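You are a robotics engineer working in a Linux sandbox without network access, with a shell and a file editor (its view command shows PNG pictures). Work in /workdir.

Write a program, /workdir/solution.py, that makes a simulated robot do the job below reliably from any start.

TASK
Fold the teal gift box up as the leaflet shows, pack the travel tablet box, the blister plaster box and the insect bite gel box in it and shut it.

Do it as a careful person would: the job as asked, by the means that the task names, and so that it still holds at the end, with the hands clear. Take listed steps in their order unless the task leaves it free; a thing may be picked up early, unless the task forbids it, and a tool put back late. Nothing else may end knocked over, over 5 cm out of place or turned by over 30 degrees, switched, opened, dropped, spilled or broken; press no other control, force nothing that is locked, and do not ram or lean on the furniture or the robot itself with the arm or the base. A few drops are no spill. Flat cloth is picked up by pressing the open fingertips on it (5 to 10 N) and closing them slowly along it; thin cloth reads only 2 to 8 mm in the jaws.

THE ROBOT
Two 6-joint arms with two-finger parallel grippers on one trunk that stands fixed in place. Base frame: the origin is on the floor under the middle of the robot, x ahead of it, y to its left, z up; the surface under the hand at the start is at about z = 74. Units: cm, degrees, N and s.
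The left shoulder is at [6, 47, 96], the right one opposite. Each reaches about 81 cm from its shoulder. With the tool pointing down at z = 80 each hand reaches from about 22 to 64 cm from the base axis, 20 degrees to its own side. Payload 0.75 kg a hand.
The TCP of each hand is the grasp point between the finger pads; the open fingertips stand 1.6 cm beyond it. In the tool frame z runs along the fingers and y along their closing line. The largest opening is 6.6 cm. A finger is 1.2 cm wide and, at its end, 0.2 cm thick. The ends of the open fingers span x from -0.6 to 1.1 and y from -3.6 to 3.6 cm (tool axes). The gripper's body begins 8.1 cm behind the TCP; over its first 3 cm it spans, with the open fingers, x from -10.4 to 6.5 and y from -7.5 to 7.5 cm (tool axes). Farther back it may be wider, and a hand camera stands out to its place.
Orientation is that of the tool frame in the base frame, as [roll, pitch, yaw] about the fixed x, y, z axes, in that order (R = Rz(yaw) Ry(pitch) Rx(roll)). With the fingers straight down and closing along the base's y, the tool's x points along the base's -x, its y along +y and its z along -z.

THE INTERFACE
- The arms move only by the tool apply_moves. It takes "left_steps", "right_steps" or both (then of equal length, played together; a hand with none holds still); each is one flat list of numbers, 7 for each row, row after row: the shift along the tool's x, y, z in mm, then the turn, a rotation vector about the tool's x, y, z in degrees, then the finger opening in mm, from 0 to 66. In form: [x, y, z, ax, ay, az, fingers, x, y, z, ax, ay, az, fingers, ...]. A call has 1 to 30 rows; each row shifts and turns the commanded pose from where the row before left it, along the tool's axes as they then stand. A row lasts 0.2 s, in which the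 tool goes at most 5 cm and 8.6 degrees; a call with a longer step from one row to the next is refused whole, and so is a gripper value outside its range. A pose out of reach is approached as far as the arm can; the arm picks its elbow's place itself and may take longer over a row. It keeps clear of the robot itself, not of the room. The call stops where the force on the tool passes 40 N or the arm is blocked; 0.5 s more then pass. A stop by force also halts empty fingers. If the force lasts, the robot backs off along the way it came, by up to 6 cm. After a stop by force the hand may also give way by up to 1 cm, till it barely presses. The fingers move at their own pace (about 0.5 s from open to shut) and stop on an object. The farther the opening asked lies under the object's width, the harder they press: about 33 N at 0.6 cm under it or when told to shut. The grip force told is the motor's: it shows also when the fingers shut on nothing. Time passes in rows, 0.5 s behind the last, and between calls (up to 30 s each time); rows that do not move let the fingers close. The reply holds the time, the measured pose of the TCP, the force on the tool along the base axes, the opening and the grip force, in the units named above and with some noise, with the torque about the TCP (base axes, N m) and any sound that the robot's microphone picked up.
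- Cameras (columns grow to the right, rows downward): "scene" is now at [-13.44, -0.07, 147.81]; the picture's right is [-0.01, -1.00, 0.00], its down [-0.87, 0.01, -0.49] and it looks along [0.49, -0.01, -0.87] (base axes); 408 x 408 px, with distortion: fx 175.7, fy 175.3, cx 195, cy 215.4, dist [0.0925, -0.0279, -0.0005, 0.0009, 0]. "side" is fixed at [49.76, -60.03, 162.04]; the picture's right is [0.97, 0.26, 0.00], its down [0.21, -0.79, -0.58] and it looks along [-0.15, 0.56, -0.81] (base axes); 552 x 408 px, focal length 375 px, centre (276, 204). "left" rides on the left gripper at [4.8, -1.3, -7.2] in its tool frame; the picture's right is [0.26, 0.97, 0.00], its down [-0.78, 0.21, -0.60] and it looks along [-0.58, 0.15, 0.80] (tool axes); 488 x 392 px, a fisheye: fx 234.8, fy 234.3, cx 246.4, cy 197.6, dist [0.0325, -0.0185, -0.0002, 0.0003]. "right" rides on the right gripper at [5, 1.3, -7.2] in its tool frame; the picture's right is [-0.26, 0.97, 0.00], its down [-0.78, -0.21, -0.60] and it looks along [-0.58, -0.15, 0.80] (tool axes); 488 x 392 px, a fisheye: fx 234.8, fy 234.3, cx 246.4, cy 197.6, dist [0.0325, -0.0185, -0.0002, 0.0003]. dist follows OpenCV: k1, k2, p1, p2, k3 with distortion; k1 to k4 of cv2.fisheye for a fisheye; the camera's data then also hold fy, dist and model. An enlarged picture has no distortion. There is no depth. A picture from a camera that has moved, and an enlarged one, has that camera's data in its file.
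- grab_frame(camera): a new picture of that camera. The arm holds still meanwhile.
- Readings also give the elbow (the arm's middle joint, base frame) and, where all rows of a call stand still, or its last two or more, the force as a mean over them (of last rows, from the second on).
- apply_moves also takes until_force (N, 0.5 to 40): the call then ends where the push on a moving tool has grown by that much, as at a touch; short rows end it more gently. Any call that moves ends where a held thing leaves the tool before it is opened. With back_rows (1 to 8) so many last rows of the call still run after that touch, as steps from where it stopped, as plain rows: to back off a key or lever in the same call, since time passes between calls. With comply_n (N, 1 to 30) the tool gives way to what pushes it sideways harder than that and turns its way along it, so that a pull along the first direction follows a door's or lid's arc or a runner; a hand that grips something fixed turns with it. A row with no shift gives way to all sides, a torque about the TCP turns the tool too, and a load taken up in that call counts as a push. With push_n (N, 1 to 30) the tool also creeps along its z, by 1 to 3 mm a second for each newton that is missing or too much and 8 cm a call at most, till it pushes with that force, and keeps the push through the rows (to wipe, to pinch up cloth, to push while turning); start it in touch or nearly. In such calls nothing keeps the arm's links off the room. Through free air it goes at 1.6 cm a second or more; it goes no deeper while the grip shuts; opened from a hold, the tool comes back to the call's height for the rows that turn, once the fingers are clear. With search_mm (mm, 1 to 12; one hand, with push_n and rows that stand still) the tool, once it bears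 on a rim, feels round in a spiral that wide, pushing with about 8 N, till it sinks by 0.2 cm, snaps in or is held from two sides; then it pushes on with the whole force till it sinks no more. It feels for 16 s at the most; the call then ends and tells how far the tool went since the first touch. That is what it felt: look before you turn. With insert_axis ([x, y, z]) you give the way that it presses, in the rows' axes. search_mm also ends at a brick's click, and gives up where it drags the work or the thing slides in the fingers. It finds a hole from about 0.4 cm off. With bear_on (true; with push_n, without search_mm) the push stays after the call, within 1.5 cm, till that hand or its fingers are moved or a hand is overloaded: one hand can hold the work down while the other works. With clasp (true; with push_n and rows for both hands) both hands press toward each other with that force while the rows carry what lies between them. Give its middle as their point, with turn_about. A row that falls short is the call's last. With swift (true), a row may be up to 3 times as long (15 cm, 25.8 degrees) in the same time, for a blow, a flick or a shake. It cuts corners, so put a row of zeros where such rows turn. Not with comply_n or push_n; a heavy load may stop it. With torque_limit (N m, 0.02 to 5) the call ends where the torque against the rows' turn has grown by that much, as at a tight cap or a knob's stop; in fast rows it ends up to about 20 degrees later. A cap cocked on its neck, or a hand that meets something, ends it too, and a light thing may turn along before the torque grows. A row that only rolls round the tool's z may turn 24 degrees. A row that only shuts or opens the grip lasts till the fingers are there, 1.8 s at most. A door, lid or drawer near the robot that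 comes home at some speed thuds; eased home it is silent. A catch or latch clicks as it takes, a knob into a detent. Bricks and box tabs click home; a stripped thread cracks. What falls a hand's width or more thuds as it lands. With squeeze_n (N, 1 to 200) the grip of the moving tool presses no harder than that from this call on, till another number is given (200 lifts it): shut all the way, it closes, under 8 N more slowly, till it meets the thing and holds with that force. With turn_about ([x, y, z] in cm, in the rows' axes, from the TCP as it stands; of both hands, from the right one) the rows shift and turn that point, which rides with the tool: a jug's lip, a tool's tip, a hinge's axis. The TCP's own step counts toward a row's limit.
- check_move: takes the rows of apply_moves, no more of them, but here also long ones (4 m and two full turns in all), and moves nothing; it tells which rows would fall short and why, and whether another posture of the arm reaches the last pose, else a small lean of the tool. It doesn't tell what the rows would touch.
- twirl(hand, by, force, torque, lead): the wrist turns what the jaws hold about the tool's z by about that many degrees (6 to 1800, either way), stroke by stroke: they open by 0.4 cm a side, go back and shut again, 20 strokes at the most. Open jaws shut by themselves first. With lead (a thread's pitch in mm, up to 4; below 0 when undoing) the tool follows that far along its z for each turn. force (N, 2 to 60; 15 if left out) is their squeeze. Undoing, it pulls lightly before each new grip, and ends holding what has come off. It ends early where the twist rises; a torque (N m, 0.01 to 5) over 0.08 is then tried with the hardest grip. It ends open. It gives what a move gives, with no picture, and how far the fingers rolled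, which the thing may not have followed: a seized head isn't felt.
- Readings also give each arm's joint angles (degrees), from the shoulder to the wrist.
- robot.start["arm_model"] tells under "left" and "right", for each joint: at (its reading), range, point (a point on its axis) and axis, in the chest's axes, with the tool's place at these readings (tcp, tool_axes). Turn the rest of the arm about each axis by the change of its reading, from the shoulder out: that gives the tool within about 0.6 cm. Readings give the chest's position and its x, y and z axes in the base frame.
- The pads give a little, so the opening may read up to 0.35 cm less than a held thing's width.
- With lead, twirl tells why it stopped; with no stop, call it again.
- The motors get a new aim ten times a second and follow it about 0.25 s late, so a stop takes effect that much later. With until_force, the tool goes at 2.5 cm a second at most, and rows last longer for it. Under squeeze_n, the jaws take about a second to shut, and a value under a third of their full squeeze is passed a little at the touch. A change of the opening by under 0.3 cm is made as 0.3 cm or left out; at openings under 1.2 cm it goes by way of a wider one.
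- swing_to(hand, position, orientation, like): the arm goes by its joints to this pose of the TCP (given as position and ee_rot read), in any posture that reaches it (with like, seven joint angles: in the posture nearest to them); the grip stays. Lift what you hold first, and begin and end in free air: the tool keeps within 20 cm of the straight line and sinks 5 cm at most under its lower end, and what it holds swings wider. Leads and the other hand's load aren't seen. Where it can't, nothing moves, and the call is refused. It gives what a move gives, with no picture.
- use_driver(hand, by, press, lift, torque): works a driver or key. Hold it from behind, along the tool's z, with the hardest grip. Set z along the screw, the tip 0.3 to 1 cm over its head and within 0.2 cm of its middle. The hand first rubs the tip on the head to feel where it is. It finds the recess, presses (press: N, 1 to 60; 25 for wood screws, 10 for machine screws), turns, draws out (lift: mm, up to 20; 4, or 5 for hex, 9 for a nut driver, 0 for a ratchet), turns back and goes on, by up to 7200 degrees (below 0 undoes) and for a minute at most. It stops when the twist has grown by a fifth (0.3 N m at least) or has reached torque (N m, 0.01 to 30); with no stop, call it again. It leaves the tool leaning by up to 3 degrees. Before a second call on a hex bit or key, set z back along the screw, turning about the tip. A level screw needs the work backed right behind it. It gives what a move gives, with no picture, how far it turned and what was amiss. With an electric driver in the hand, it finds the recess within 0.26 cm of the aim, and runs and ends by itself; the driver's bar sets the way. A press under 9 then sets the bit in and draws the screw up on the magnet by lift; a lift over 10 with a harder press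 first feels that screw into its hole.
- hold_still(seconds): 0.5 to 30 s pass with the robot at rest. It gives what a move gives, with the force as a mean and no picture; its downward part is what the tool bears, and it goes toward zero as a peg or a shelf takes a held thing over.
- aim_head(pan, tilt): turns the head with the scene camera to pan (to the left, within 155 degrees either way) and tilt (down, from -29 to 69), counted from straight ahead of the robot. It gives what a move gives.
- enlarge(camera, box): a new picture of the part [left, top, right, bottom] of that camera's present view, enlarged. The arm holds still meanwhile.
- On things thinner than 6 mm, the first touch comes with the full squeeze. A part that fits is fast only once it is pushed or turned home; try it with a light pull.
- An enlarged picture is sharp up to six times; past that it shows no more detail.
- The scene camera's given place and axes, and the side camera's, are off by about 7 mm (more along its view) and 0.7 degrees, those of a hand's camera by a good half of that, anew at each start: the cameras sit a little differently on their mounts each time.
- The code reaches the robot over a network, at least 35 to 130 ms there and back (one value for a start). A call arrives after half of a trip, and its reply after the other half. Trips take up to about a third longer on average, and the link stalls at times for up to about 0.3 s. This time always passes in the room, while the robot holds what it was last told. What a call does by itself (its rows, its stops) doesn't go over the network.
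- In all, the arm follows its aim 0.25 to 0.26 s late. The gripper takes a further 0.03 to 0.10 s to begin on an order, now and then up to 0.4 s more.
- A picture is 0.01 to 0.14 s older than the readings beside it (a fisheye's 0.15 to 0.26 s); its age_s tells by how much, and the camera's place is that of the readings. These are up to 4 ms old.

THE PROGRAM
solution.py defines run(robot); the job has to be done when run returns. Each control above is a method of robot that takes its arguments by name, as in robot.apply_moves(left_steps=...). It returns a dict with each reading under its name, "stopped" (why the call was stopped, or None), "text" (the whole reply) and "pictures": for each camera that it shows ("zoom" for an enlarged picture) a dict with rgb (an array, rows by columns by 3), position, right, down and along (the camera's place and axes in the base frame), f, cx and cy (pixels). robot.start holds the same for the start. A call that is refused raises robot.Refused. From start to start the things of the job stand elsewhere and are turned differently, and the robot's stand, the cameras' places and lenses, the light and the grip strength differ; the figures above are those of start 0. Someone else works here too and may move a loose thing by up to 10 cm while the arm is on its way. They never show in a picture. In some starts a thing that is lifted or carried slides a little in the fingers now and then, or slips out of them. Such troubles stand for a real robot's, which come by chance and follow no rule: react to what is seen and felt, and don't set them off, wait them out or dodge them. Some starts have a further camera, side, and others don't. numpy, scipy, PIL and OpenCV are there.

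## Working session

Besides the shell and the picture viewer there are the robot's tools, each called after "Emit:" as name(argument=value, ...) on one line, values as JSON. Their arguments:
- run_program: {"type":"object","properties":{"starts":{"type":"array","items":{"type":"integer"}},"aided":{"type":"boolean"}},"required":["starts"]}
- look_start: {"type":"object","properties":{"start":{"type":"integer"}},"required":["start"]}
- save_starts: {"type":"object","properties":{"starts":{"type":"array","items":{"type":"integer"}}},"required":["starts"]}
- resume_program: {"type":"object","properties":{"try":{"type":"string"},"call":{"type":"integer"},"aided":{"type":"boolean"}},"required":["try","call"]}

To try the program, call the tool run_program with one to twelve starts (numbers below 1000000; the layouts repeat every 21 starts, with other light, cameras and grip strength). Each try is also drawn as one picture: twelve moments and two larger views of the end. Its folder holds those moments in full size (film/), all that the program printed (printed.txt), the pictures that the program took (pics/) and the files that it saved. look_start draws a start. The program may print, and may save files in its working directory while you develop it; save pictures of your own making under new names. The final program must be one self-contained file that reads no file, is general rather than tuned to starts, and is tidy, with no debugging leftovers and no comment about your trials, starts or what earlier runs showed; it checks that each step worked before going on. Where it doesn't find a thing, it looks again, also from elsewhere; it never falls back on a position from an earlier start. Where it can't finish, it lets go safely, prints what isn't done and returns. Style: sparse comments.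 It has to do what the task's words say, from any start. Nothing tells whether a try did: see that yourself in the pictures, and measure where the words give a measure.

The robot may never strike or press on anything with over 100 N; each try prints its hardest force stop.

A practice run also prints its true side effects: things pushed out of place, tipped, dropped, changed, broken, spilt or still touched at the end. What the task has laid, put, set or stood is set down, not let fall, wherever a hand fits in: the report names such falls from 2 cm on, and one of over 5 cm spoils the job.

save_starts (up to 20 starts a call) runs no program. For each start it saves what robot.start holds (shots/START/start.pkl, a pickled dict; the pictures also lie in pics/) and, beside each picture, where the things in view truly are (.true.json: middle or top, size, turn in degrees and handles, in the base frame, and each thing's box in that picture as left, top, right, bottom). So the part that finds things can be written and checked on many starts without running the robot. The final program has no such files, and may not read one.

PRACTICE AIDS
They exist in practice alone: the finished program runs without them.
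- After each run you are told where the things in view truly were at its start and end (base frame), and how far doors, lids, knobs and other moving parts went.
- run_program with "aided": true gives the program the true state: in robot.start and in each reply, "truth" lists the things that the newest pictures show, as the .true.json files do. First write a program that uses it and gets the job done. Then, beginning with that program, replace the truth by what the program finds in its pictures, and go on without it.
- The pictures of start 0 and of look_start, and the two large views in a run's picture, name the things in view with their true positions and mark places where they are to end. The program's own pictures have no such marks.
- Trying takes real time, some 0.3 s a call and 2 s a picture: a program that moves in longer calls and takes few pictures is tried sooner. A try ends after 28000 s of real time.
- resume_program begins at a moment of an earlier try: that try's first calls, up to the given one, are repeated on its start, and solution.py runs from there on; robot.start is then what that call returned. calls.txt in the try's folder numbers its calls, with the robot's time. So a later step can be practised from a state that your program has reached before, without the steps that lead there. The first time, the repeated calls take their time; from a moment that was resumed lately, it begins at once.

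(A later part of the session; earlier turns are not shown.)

```bash
cd /workdir && ls -la . dev && cat dev/a_base.py dev/b_arm.py
```

```text
.:
total 64
drwxr-xr-x  8 agent agent  4096 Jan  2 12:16 .
drwxr-xr-x 22 root  root   4096 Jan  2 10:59 ..
drwxr-xr-x  2 agent agent  4096 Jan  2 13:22 dev
drwxr-xr-x  2 agent agent  4096 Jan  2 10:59 pics
drwxr-xr-x 22 agent agent  4096 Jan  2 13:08 runs
drwxr-xr-x 27 agent agent  4096 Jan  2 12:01 shots
-rw-r--r--  1 agent agent 24984 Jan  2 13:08 solution.py
drwxr-xr-x  3 agent agent  4096 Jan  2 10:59 start0
drwxr-xr-x  2 agent agent  4096 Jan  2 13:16 v

dev:
total 116
drwxr-xr-x 2 agent agent  4096 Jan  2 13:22 .
drwxr-xr-x 8 agent agent  4096 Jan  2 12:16 ..
-rw-r--r-- 1 agent agent   996 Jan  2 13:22 a_base.py
-rw-r--r-- 1 agent agent  2208 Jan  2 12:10 an1.py
-rw-r--r-- 1 agent agent  1783 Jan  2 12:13 an2.py
-rw-r--r-- 1 agent agent  2166 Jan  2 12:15 an3.py
-rw-r--r-- 1 agent agent  1083 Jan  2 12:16 an4.py
-rw-r--r-- 1 agent agent   768 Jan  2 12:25 an5.py
-rw-r--r-- 1 agent agent   918 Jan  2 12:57 an6.py
-rw-r--r-- 1 agent agent 11437 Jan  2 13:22 b_arm.py
-rw-r--r-- 1 agent agent   134 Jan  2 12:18 build.py
-rw-r--r-- 1 agent agent  6953 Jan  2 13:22 c_see.py
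-rw-r--r-- 1 agent agent 10198 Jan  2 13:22 d_fold.py
-rw-r--r-- 1 agent agent  1679 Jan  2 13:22 d_job0.py
-rw-r--r-- 1 agent agent  3478 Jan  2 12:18 e1.py
-rw-r--r-- 1 agent agent   899 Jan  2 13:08 e2.py
-rw-r--r-- 1 agent agent  2036 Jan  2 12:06 exp1.py
-rw-r--r-- 1 agent agent  3626 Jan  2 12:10 fit0.py
-rw-r--r-- 1 agent agent  1309 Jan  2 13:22 h1.py
-rw-r--r-- 1 agent agent  3964 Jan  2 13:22 harness.py
-rw-r--r-- 1 agent agent  1368 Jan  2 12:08 kin.py
-rw-r--r-- 1 agent agent   298 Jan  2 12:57 off.py
-rw-r--r-- 1 agent agent  4677 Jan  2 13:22 x_dbg.py
"""Folds the teal gift box, packs the three cartons and shuts it.  Units: cm, degrees, N."""
import cv2
import numpy as np
from scipy.ndimage import map_coordinates
from scipy.optimize import least_squares
from scipy.spatial.transform import Rotation

TABLE = 74.0
CARD = 0.3
X, Y, Z = np.eye(3)


class Failed(Exception):
    pass


class Stopped(Failed):
    pass


def vec(*values):
    return np.array(values, float)


def unit(v):
    v = np.asarray(v, float)
    return v / np.linalg.norm(v, axis=-1, keepdims=True)


def sin(a):
    return np.sin(np.radians(a))


def cos(a):
    return np.cos(np.radians(a))


def atan2(y, x):
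    return np.degrees(np.arctan2(y, x))


def wrap(a):
    return (a + 180) % 360 - 180


def rot(v):
    return cv2.Rodrigues(np.radians(np.asarray(v, float)))[0]


def rotvec(R):
    return Rotation.from_matrix(R).as_rotvec(degrees=True)


def tool_frame(z, x):
    z = unit(z)
    x = unit(x - z * (z @ x))
    return np.column_stack([x, np.cross(z, x), z])
# ---------------------------------------------------------------- arms

JOINTS = [0, 1, 3, 4, 5, 6]
LOW = vec(-170, -100, 5, -170, -100, -170)
HIGH = vec(170, 69.5, 175, 170, 122, 170)
TIP = vec(0.55, 0, 1.6)
SAG = vec(0.2, 0.183, 0.18, 0.7, 0.4, 0.7)
FRICTION = vec(0.13, 0.5, 0.5, 0.22, 0.24, 0.2)
LOAD_FRICTION = vec(0, 0.09, 0, 0, 0, 0)


class Chain:
    """Kinematics of one arm; err holds joint zeros (6), shoulder shift (3), tilt (2) and link lengths (3)."""

    def __init__(self, shoulder, err=np.zeros(14)):
        self.sign = -np.sign(shoulder[1])
        self.zero = err[:6]
        self.origin = shoulder + err[6:9]
        self.base = rot([err[9], err[10], 0])
        self.upper = vec(5.955, 0, 30 + err[11])
        self.fore, self.hand = 30 + err[12], 19.97 + err[13]

    def links(self, q):
        q = q + self.zero
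        R, p, axes, points = self.base, self.origin, [], []
        for angle, axis, step in zip(q, [Z * self.sign, Y, Y, Z * self.sign, Y, Z * self.sign],
                                     [0 * Z, self.upper, 0 * Z, self.fore * Z, 0 * Z, self.hand * Z]):
            axes.append(R @ axis)
            points.append(p)
            R = R @ rot(axis * angle)
            p = p + R @ step
        return p, R, np.array(axes), np.array(points)

    def pose(self, q):
        return self.links(q)[:2]

    def joints(self, p, R, near=None):
        w = self.base.T @ (p - R[:, 2] * self.hand - self.origin)
        upper, reach = np.linalg.norm(self.upper), np.linalg.norm(w)
        c = (reach ** 2 - upper ** 2 - self.fore ** 2) / (2 * upper * self.fore)
        if abs(c) > 1:
            return None
        bend, offset = np.degrees(np.arccos(c)), atan2(self.upper[0], self.upper[2])
        waist = atan2(w[1], w[0])
        lift = atan2(np.hypot(w[0], w[1]), w[2]) - atan2(self.fore * sin(bend), upper + self.fore * c) - offset
        M = (self.base @ rot(Z * waist) @ rot(Y * (lift + bend + offset))).T @ R
        q = vec(waist * self.sign, lift, bend + offset, atan2(M[1, 2], M[0, 2]) * self.sign,
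                atan2(np.hypot(M[0, 2], M[1, 2]), M[2, 2]), atan2(M[2, 1], -M[2, 0]) * self.sign) - self.zero
        if near is not None:
            q = near + wrap(q - near)
        return q

    def load(self, q, force=(0, 0, 0)):
        """Joint torques (N m) from the arm's weight and from pressing with that force."""
        p, R, axes, P = self.links(q)
        masses = [(1, 0.79, P[1] + 0.68 * (P[2] - P[1])), (2, 0.73, P[2] + 0.62 * (P[4] - P[2])),
                  (4, 0.115, P[4] + 4.7 * R[:, 2]), (5, 0.6, p - 10 * R[:, 2] - 0.8 * R[:, 0])]
        torque = np.cross(axes, p + R @ TIP - P) @ np.asarray(force) * -0.01
        for link, mass, centre in masses:
            torque[:link + 1] += (np.cross(axes, centre - P)[:, 2] * -0.0981 * mass)[:link + 1]
        return torque


class Pose:
    """The point midway between the fingertips, the tool's axes, the opening and the force to press with."""

    def __init__(self, tip, R, width, force=(0, 0, 0)):
        self.tip, self.R, self.width, self.force = np.asarray(tip, float), R, width, np.asarray(force, float)

    def moved(self, shift=(0, 0, 0), width=None, force=None):
        return Pose(self.tip + shift, self.R, self.width if width is None else width,
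                    self.force if force is None else force)

    def blend(self, other, t):
        return Pose(self.tip + t * (other.tip - self.tip), self.R @ rot(t * rotvec(self.R.T @ other.R)),
                    self.width + t * (other.width - self.width), self.force + t * (other.force - self.force))


class Arm:
    """Turns true fingertip poses into commands that allow for the sag and friction of the joints."""

    def __init__(self, name, start):
        self.name = name
        self.shoulder = np.array(start['arm_model'][name]['point'][1]) + np.round(start['chest position'])
        self.nominal = self.true = Chain(self.shoulder)
        self.mount = np.zeros(6)
        self.trim = {1: np.zeros(6), -1: np.zeros(6)}
        self.read(start)
        self.command = self.q.copy()
        self.aim = self.pose()

    def read(self, reply):
        n = self.name
        self.reading = (np.array(reply[n + '_position']),
                        Rotation.from_euler('xyz', reply[n + '_ee_rot'], degrees=True).as_matrix())
        self.q = np.array(reply[n + '_joint angles'])[JOINTS]
        fine = self.nominal.joints(*self.reading, near=self.q)
        if fine is not None and np.abs(fine - self.q).max() < 0.3:
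            self.q = np.clip(fine, self.q - 0.05, self.q + 0.05)
        self.width = reply[n + '_width']
        self.force = np.array(reply[n + '_contact_force'])

    def pose(self):
        p, R = self.true.pose(self.q)
        return Pose(p + R @ TIP, R, self.width)

    def solve(self, pose, near=None):
        return self.true.joints(pose.tip - pose.R @ TIP, pose.R, near)

    def reaches(self, pose, margin=0.0):
        q = self.solve(pose)
        return q is not None and bool(np.all(q > LOW + margin) and np.all(q < HIGH - margin) and q[4] > 8)

    def commands(self, poses):
        """Joint commands for a run of poses, and the way in which each joint last moves."""
        at, out, way = self.q, [], np.zeros(6)
        for pose in poses:
            q = self.solve(pose, at)
            if q is None or np.any(q < LOW - 3) or np.any(q > HIGH + 3):
                raise Failed('a pose is out of reach of the %s arm' % self.name)
            torque = self.nominal.load(q, pose.force)
            way = np.where(np.abs(q - at) > 0.02, np.sign(q - at), way)
            band = FRICTION + LOAD_FRICTION * np.abs(torque)
            trim = np.where(way > 0, self.trim[1], np.where(way < 0, self.trim[-1], (self.trim[1] + self.trim[-1]) / 2))
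            out.append(np.clip(q - SAG * torque + way * band + trim, LOW - 4, HIGH + vec(4, 0.4, 2, 4, 3, 4)))
            at = np.where(np.abs(q - at) > 0.02, q, at)
        return out, way, q

    def row(self, before, after, width):
        (p, R), (p1, R1) = self.nominal.pose(before), self.nominal.pose(after)
        return vec(*(10 * R.T @ (p1 - p)), *rotvec(R.T @ R1), 10 * np.clip(width, 0, 6.6))

    def learn(self, way, wanted, before):
        for sign in (1, -1):
            moved = (way == sign) & (sign * (self.q - before) > 0.15)
            self.trim[sign] = np.clip(self.trim[sign] + 0.5 * moved * (wanted - self.q), -0.7, 0.7)


class Rig:
    """Both arms and the cameras."""

    def __init__(self, robot):
        self.robot = robot
        self.arms = {n: Arm(n, robot.start) for n in ('left', 'right')}
        self.last = robot.start

    def take(self, reply):
        self.last = reply
        for arm in self.arms.values():
            if arm.name + '_position' in reply:
                arm.read(reply)
        return reply

    def swing(self, arm, pose):
        q = arm.solve(pose)
        q = q - SAG * arm.nominal.load(q)
        p, R = arm.nominal.pose(q)
        angles = Rotation.from_matrix(R).as_euler('xyz', degrees=True)
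        self.take(self.robot.swing_to(hand=arm.name, position=p.tolist(), orientation=angles.tolist(),
                                      like=np.insert(q, 2, 0).tolist()))
        arm.command, arm.aim = q, pose.moved(width=arm.aim.width)

    def move(self, paths, step=2.0, learn=False, **options):
        """Plays lists of poses (one list an arm, all of one length), at most `step` cm a row."""
        runs = {arm: [] for arm in paths}
        at = {arm: arm.aim for arm in paths}
        for goals in zip(*paths.values()):
            goals = dict(zip(paths, goals))
            size = max(max(np.linalg.norm(g.tip - at[a].tip), np.linalg.norm(rotvec(at[a].R.T @ g.R)) / 2.5,
                           np.linalg.norm(g.force - at[a].force) / 10)
                       for a, g in goals.items())
            count = max(1, int(np.ceil(size / step)))
            for arm, goal in goals.items():
                runs[arm] += [at[arm].blend(goal, (i + 1) / count) for i in range(count)]
            at = goals
        if step > 0.6:
            for arm, run in runs.items():
                end, prior = run[-1], ([arm.aim] + run)[-2]
                run[-1:] = [prior.blend(end, t) for t in (0.7, 0.93, 1)]
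        plans = {arm: arm.commands(run) for arm, run in runs.items()}
        before = {arm: arm.q for arm in paths}
        self.play({arm: [(q, p.width) for q, p in zip(plans[arm][0], runs[arm])] for arm in paths}, options)
        for arm, (_, way, wanted) in plans.items():
            arm.aim = at[arm]
            if learn:
                arm.learn(way, wanted, before[arm])

    def play(self, queue, options):
        """Sends joint commands as rows, halving those that are too long."""
        while any(queue.values()):
            rows, i = {arm: [] for arm in queue}, 0
            while i < min(30, len(next(iter(queue.values())))):
                last = {arm: todo[i - 1][0] if i else arm.command for arm, todo in queue.items()}
                row = {arm: arm.row(last[arm], *todo[i]) for arm, todo in queue.items()}
                if any(np.linalg.norm(r[:3]) > 48 or np.linalg.norm(r[3:6]) > 8.3 for r in row.values()):
                    for arm, todo in queue.items():
                        todo.insert(i, ((last[arm] + todo[i][0]) / 2, todo[i][1]))
                    continue
                for arm in queue:
                    rows[arm] += row[arm].tolist()
                i += 1
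            stopped = self.take(self.robot.apply_moves(**{a.name + '_steps': r for a, r in rows.items()},
                                                       **options))['stopped']
            if stopped:
                for arm in queue:
                    self.resume(arm)
                raise Stopped(stopped)
            for arm, todo in queue.items():
                arm.command = todo[i - 1][0]
                del todo[:i]

    def resume(self, arm):
        arm.command, arm.aim = arm.q.copy(), arm.pose()

    def travel(self, *goals):
        """Goes by the joints through free air to (arm, pose) goals."""
        paths = {}
        for arm, goal in goals:
            start, end = arm.solve(arm.aim, arm.q), arm.solve(goal)
            if end is None:
                raise Failed('a pose is out of reach of the %s arm' % arm.name)
            paths[arm] = []
            for t in np.linspace(0, 1, 7)[1:-1]:
                p, R = arm.true.pose((arm.q if start is None else start) * (1 - t) + end * t)
                pose = arm.aim.blend(goal, t)
                bent = Pose(p + R @ TIP, R, pose.width)
                bent = bent.moved(Z * max(0, pose.tip[2] - bent.tip[2]))
                paths[arm].append(bent if arm.reaches(bent) else Pose(p + R @ TIP, R, pose.width))
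            paths[arm].append(goal)
        self.move(paths, 2.8, learn=True)

    def go(self, arm, *poses, step=2.0, learn=False, **options):
        self.move({arm: list(poses)}, step, learn, **options)

    def settle(self, *arms, tolerance=0.12):
        """Corrects what is left between aim and reading; for hands in free air."""
        for _ in range(3):
            off = [a for a in arms if np.linalg.norm(a.pose().tip - a.aim.tip) > tolerance]
            if not off:
                break
            self.move({a: [a.aim] * 2 for a in off}, 0.5, learn=True)

    def look(self, camera):
        return self.take(self.robot.grab_frame(camera=camera))['pictures'][camera]
```

```bash
cd /workdir && cat dev/c_see.py dev/x_dbg.py dev/d_job0.py
```

```text
# ---------------------------------------------------------------- cameras

class View:
    """A picture with its camera's pose."""

    def __init__(self, picture):
        self.pic = picture
        self.rgb = picture['rgb'].astype(np.float32)
        u, _, v = np.linalg.svd(np.column_stack([picture['right'], picture['down'], picture['along']]))
        self.p, self.R = np.array(picture['position'], float), u @ v

    def project(self, points, p=None, R=None):
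        pic = self.pic
        x, y, z = ((points - (self.p if p is None else p)) @ (self.R if R is None else R)).T
        k = pic.get('dist')
        if pic.get('model') == 'fisheye':
            r = np.hypot(x, y) + 1e-9
            t = np.minimum(np.arctan2(r, z), 1.45)
            s = t * (1 + t * t * (k[0] + t * t * (k[1] + t * t * (k[2] + t * t * k[3])))) / r
            u, v = x * s, y * s
        else:
            u, v = x / np.maximum(z, 0.1), y / np.maximum(z, 0.1)
            if k is not None:
                r2 = np.minimum(u * u + v * v, 3.0)
                s = 1 + r2 * (k[0] + r2 * (k[1] + r2 * k[4]))
                u, v = (u * s + 2 * k[2] * u * v + k[3] * (r2 + 2 * u * u),
                        v * s + k[2] * (r2 + 2 * v * v) + 2 * k[3] * u * v)
        return np.stack([pic['cx'] - 0.5 + pic['f'] * u, pic['cy'] - 0.5 + pic.get('fy', pic['f']) * v], -1)

    def sample(self, image, points):
        uv = self.project(points.reshape(-1, 3)).astype(np.float32).reshape(points.shape[:-1] + (2,))
        return cv2.remap(image, uv[..., 0], uv[..., 1], cv2.INTER_LINEAR)


RIM = [[(0, -17.65), (4.55, -17.65)], [(4.7, -17.92), (6.5, -17.92)], [(6.65, -17.63), (8.15, -17.63), (8.35, -13.15)],
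       [(8.9, -13.15), (12.2, -13.15), (13.22, -11.2), (13.22, -7.3)], [(13.45, -7.3), (13.45, 7.3)],
       [(13.3, 7.3), (13.3, 10.8), (12.25, 12.7), (8.9, 12.7)],
       [(11.0, 15.1), (12.3, 17.4), (12.3, 24.4), (8.4, 25.9)], [(7.8, 26.9), (6.6, 30.7), (0, 30.7)]]


def flat_rim():
    points, normals = [], []
    for line in RIM:
        for a, b in zip(np.array(line, float), np.array(line[1:], float)):
            length, d = np.linalg.norm(b - a), unit(b - a)
            for t in np.linspace(0.3, length - 0.3, int(length / 0.5)):
                for s in (1, -1):
                    points.append([s * (a[0] + d[0] * t), a[1] + d[1] * t, 0.15])
                    normals.append([s * d[1], -d[0], 0])
    return np.array(points), np.array(normals)


def fit_flat(view, points, normals, reach=30):
    """The camera pose that lays the blank's rim on its teal edges, and that pose's information matrix."""
    rgb = view.rgb
    total = rgb.sum(2) + 1
    teal = cv2.GaussianBlur((rgb[..., 1] - rgb[..., 0]) / 255, (0, 0), 0.7)
    inner = (((rgb[..., 1] - rgb[..., 0]) / total > 0.08) & (total > 100)).astype(np.float32)
    outer = ((rgb[..., 0] >= rgb[..., 1] * 0.93) & (total > 270)).astype(np.float32)
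    p, R = view.p.copy(), view.R.copy()
    prior = np.diag([1, 1, 1, 0.1, 0.1, 0.1])
    for span in [s for s in (30, 30, 20, 12, 8, 5, 3, 3) if s <= reach]:
        uv = view.project(points, p, R)
        along = unit(view.project(points + 0.05 * np.cross(Z, normals), p, R) - uv + 1e-9)
        n = view.project(points + 0.05 * normals, p, R) - uv
        n = unit(n - along * (n * along).sum(1)[:, None] + 1e-9)
        s = np.arange(-span - 3, span + 3.01, 0.5)
        line = uv[:, None] + n[:, None] * s[None, :, None]
        T, I, O = (map_coordinates(a, [line[..., 1], line[..., 0]], order=1) for a in (teal, inner, outer))
        drop = T[:, 5:-7] - T[:, 7:-5]
        score = drop * (I[:, :-12] > 0.9) * (O[:, 12:] > 0.9)
        i, k = np.arange(len(uv)), np.clip(score.argmax(1), 1, score.shape[1] - 2)
        a, b, c = drop[i, k - 1], drop[i, k], drop[i, k + 1]
        ok = (score[i, k] > 0.015) & (b >= a) & (b >= c) & (unit(points - p) @ R[:, 2] > 0.2)
        if ok.sum() < 40:
            return None
        seen = (uv + n * (s[6:-6][k] + 0.25 * (a - c) / np.minimum(a - 2 * b + c, -1e-6))[:, None])[ok]
        sigma = max(span / 5, 0.5)
        for _ in range(3):
            def miss(x):
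                return ((view.project(points[ok], p + x[:3], rot(x[3:]) @ R) - seen) * n[ok]).sum(1)
            r = miss(np.zeros(6))
            J = np.array([(miss(0.01 * e) - r) / 0.01 for e in np.eye(6)]).T
            w = 1 / (sigma ** 2 + r ** 2)
            info = J.T @ (J * w[:, None])
            x = -np.linalg.solve(info + prior, J.T @ (w * r) + prior @ np.r_[p - view.p, rotvec(R @ view.R.T)])
            p, R = p + x[:3], rot(x[3:]) @ R
    if np.median(np.abs(r)) > 0.7:
        return None
    return p, R, info


def camera_in_tool(view, reading):
    return reading[1].T @ (view.p - reading[0]), reading[1].T @ view.R


def fingertip_rays(view, reading, width):
    """Camera-frame rays to the outer corner of each fingertip, with that corner's place in the tool frame."""
    p, R = reading
    found = []
    for side in (-1, 1):
        corner = vec(1.03, side * (width / 2 + 0.12), 1.6)
        x, y = np.meshgrid(np.arange(-1.5, 2.8, 0.02), corner[1] + np.arange(-1.5, 1.5, 0.02))
        grey = view.sample(view.rgb.max(2), np.stack([x, y, np.full_like(x, 1.6)], -1) @ R.T + p)
        dark, bright = np.percentile(grey, 8), np.percentile(grey[:, -40:], 5)
        if bright < 1.8 * dark:
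            continue
        _, labels, stats, _ = cv2.connectedComponentsWithStats((grey < (dark + bright) / 2).astype(np.uint8))
        finger = labels == 1 + stats[1:, 4].argmax()
        end = finger & (x > x[finger].max() - 0.05)
        seen = vec(x[finger].max(), y[end].mean(), 1.6)
        if np.linalg.norm(seen - corner) < 1.3:
            found.append((unit(view.R.T @ (R @ seen + p - view.p)), corner))
    return found


ARM_SPREAD = vec(1, 1, 1, 3, 2, 3, 0.4, 0.4, 0.4, 0.3, 0.3, 0.15, 0.15, 0.1, 0.4, 0.4, 0.4, 0.4, 0.4, 0.4)


def calibrate(arm, shots, tips):
    """Fits the arm's errors to camera poses found from the blank; returns the misfit at the fingertips."""
    floor = np.diag(vec(0.08, 0.08, 0.08, 0.3, 0.3, 0.3) ** 2)
    weights = [np.linalg.cholesky(np.linalg.inv(4 * np.linalg.inv(info + 1e-3 * np.eye(6)) + floor)).T
               for *_, info in shots]

    def misses(x):
        chain, out = Chain(arm.shoulder, x[:14]), []
        for q, (cp, cR), p, R, _ in shots:
            tp, tR = chain.pose(q)
            out.append(np.r_[tp + tR @ (cp + x[14:17]) - p, rotvec(tR @ rot(x[17:]) @ cR @ R.T)])
        return out

    def residuals(x):
        rays = [(unit(corner - cp - x[14:17]) - rot(x[17:]) @ cR @ ray) / 0.004 for ray, corner, (cp, cR) in tips]
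        return np.concatenate([w @ m for w, m in zip(weights, misses(x))] + rays + [x / ARM_SPREAD])

    x = least_squares(residuals, np.zeros(20), loss='soft_l1', f_scale=2, x_scale=ARM_SPREAD, max_nfev=25).x
    arm.true, arm.mount, arm.errors = Chain(arm.shoulder, x[:14]), x[14:], x
    return np.array(misses(x))
# ---- debugging helpers
import pickle, os, traceback
np.set_printoptions(precision=2, suppress=True, linewidth=200)
SHORT = {'back wall':'BW','lid':'LID','left back ear':'lbe','right back ear':'rbe','left front ear':'lfe','right front ear':'rfe','left lid wing':'lw','right lid wing':'rw','left side':'LS','right side':'RS','inner wall':'IW','wall top':'WT','front wall':'FW','lid flap':'FL'}
SNAPS = []
def truth(rig):
    return {t['name']: t for t in rig.last.get('truth') or []}
def true_box(rig):
    T = truth(rig); b = T['teal gift box']; c = np.array(b['centre']); c[2] = TABLE
    return c, b['yaw']
def fine_box(rig):
    T = truth(rig); c, yaw = true_box(rig)
    spots = {'right side': (8.65, 0), 'left side': (-8.65, 0), 'front wall': (0, -7.65), 'back wall': (0, 7.65)}
    A = angles(rig)
    if abs(A.get('FW', 9)) < 2: spots['wall top'] = (0, -12.45)
    if abs(A.get('BW', 9)) < 2: spots['lid'] = (0, 12.45)
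    if abs(A.get('BW', 9)) < 2 and abs(A.get('LID', 9)) < 2: spots['lid flap'] = (0, 26.77)
    P = [((0, 0), c[:2])] + [(p, T['teal gift box ' + n]['pivot'][:2]) for n, p in spots.items() if 'teal gift box ' + n in T]
    a, b = (np.array([complex(*x[i]) for x in P]) for i in (0, 1))
    if len(P) < 3: return c, yaw
    r = ((b - b.mean()) * np.conj(a - a.mean())).sum(); r /= abs(r); m = b.mean() - r * a.mean()
    return vec(m.real, m.imag, TABLE), np.degrees(np.angle(r))
def angles(rig):
    return {SHORT[n[14:]]: t['now'] for n, t in truth(rig).items() if 'now' in t}
def say(rig, tag, *arms, only=None):
    T = truth(rig); b = T.get('teal gift box')
    s = ' '.join(f'{k}={v:.0f}' for k, v in sorted(angles(rig).items()) if abs(v) > 0.7 and (only is None or k in only))
    e = ' '.join(f'{a.name[0]}err={a.pose().tip - a.aim.tip} F={a.force.round()} w={a.width}' for a in arms)
    snd = [l for l in rig.last['text'].split('\n') if 'sound' in l or 'click' in l or 'hear' in l]
    print(f"{tag:8s}", (*b['centre'], b['yaw'], b['tilt']) if b else '', s, e, *snd)
def snap(rig, tag, point, half=14, camera='side'):
    pics = rig.robot.start['pictures'] if not hasattr(rig, 'pics0') else rig.pics0
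    v = View(pics[camera]); uv = v.project(np.array([point]))[0]
    r = half * v.pic['f'] / np.linalg.norm(point - v.p); h, w = v.rgb.shape[:2]
    box = [int(max(0, uv[0] - r * w / h)), int(max(0, uv[1] - r)), int(min(w, uv[0] + r * w / h)), int(min(h, uv[1] + r))]
    keep(tag, rig.take(rig.robot.enlarge(camera=camera, box=box))['pictures']['zoom']['rgb'])
def keep(tag, rgb):
    im = cv2.resize(np.ascontiguousarray(rgb[..., ::-1]).astype(np.uint8), (400, 320), interpolation=cv2.INTER_AREA)
    im = (255 * (im / 255.) ** 0.8).astype(np.uint8)
    cv2.putText(im, tag, (4, 16), 0, 0.55, (0, 0, 255), 2); SNAPS.append(im)
    for s in range((len(SNAPS) - 1) // 12, (len(SNAPS) - 1) // 12 + 1):
        ims = SNAPS[s * 12:s * 12 + 12]; ims = ims + [im * 0] * (-len(ims) % 4)
        cv2.imwrite(f'sheet{s}.png', np.vstack([np.hstack(ims[i:i + 4]) for i in range(0, len(ims), 4)]))
class Counter:
    def __init__(s, robot): s.r = robot; s.n = 0; s.start = robot.start; s.Refused = robot.Refused
    def __getattr__(s, k):
        f = getattr(s.r, k)
        def g(**a):
            out = f(**a); s.n += 1; return out
        return g
def save(name, job):
    rb = job.rig.robot; job.rig.robot = None; job.rig.pics0 = getattr(job.rig, 'pics0', rb.start['pictures'])
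    import copyreg
    def plain(o):
        if isinstance(o, dict): return {k: plain(v) for k, v in o.items()}
        if isinstance(o, list): return [plain(v) for v in o]
        if type(o).__name__ in ('Job', 'Rig', 'Arm', 'Chain', 'Pose', 'Box', 'Item', 'View'):
            if id(o) in seen: return ('__ref__', id(o))
            seen.add(id(o)); return ('__obj__', type(o).__name__, id(o), plain(o.__dict__))
        return o
    seen = set(); pickle.dump((plain(job), rb.n), open(name + '.pkl', 'wb')); job.rig.robot = rb
    print('CHECKPOINT', name, 'call', rb.n)
def load(path, robot):
    objs = {}
    def build(o):
        if isinstance(o, dict): return {k: build(v) for k, v in o.items()}
        if isinstance(o, list): return [build(v) for v in o]
        if isinstance(o, tuple) and len(o) and isinstance(o[0], str) and o[0] == '__ref__': return objs[o[1]]
        if isinstance(o, tuple) and len(o) and isinstance(o[0], str) and o[0] == '__obj__':
            x = objs[o[2]] = object.__new__(globals()[o[1]]); x.__dict__.update(build(o[3])); return x
        return o
    d, n = pickle.load(open('/workdir/runs/' + path + '.pkl', 'rb')); job = build(d)
    job.rig.robot = Counter(robot); job.rig.robot.n = n; job.rig.take(robot.start)
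    return job
class Job(Folder):
    def __init__(s, robot):
        s.rig = Rig(robot); s.edge = 30
    def note(s, tag, *arms): say(s.rig, tag, *arms)
    def locate(s):
        s.box = Box(*fine_box(s.rig)); return s.box
    def setup(s):
        rig = s.rig; box = s.locate()
        s.front, s.back = (rig.arms['left'], rig.arms['right'])[::box.flip]
        P, N = flat_rim(); P = P @ box.A.T + box.c; N = N @ box.A.T
        for arm in rig.arms.values():
            sg = np.sign(arm.shoulder[1]); arm.park = Pose(vec(36, 33 * sg, 93), tool_frame(-Z, -X), 6.6)
            rig.swing(arm, arm.park)
        for arm in rig.arms.values():
            sg = np.sign(arm.shoulder[1]); shots, tips = [], []
            for dx, dy, h, tx, ty, turn in [(0, 10, 16, 0, 15, 0), (-6, 8, 10, 15, 0, -60), (2, 6, 9, 0, 35, -100), (2, 2, 10, 20, 40, -40), (-4, 0, 9, 10, 25, 50), (0, 8, 12, -5, 10, 90)]:
                z = unit([np.tan(np.radians(tx)), -sg * np.tan(np.radians(ty)), -1])
                pose = Pose(box.c + vec(dx, sg * dy, h), tool_frame(z, rot(Z * turn * sg) @ -X), 6.6)
                while not arm.reaches(pose, 3): pose = pose.moved(unit((arm.shoulder - pose.tip) * [1, 1, 0]))
                rig.go(arm, pose, step=2.5, learn=True); e0 = arm.pose().tip - pose.tip
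                v = View(rig.look(arm.name)); ct = camera_in_tool(v, arm.reading); f = fit_flat(v, P, N)
                tips += [(*x, ct) for x in fingertip_rays(v, arm.reading, arm.width)]
                if f: shots.append((arm.q, ct, *f))
            m = calibrate(arm, shots, tips); print(arm.errors, np.abs(m).mean(0), len(shots), len(tips))
            arm.aim = arm.pose(); rig.travel((arm, arm.park))
```

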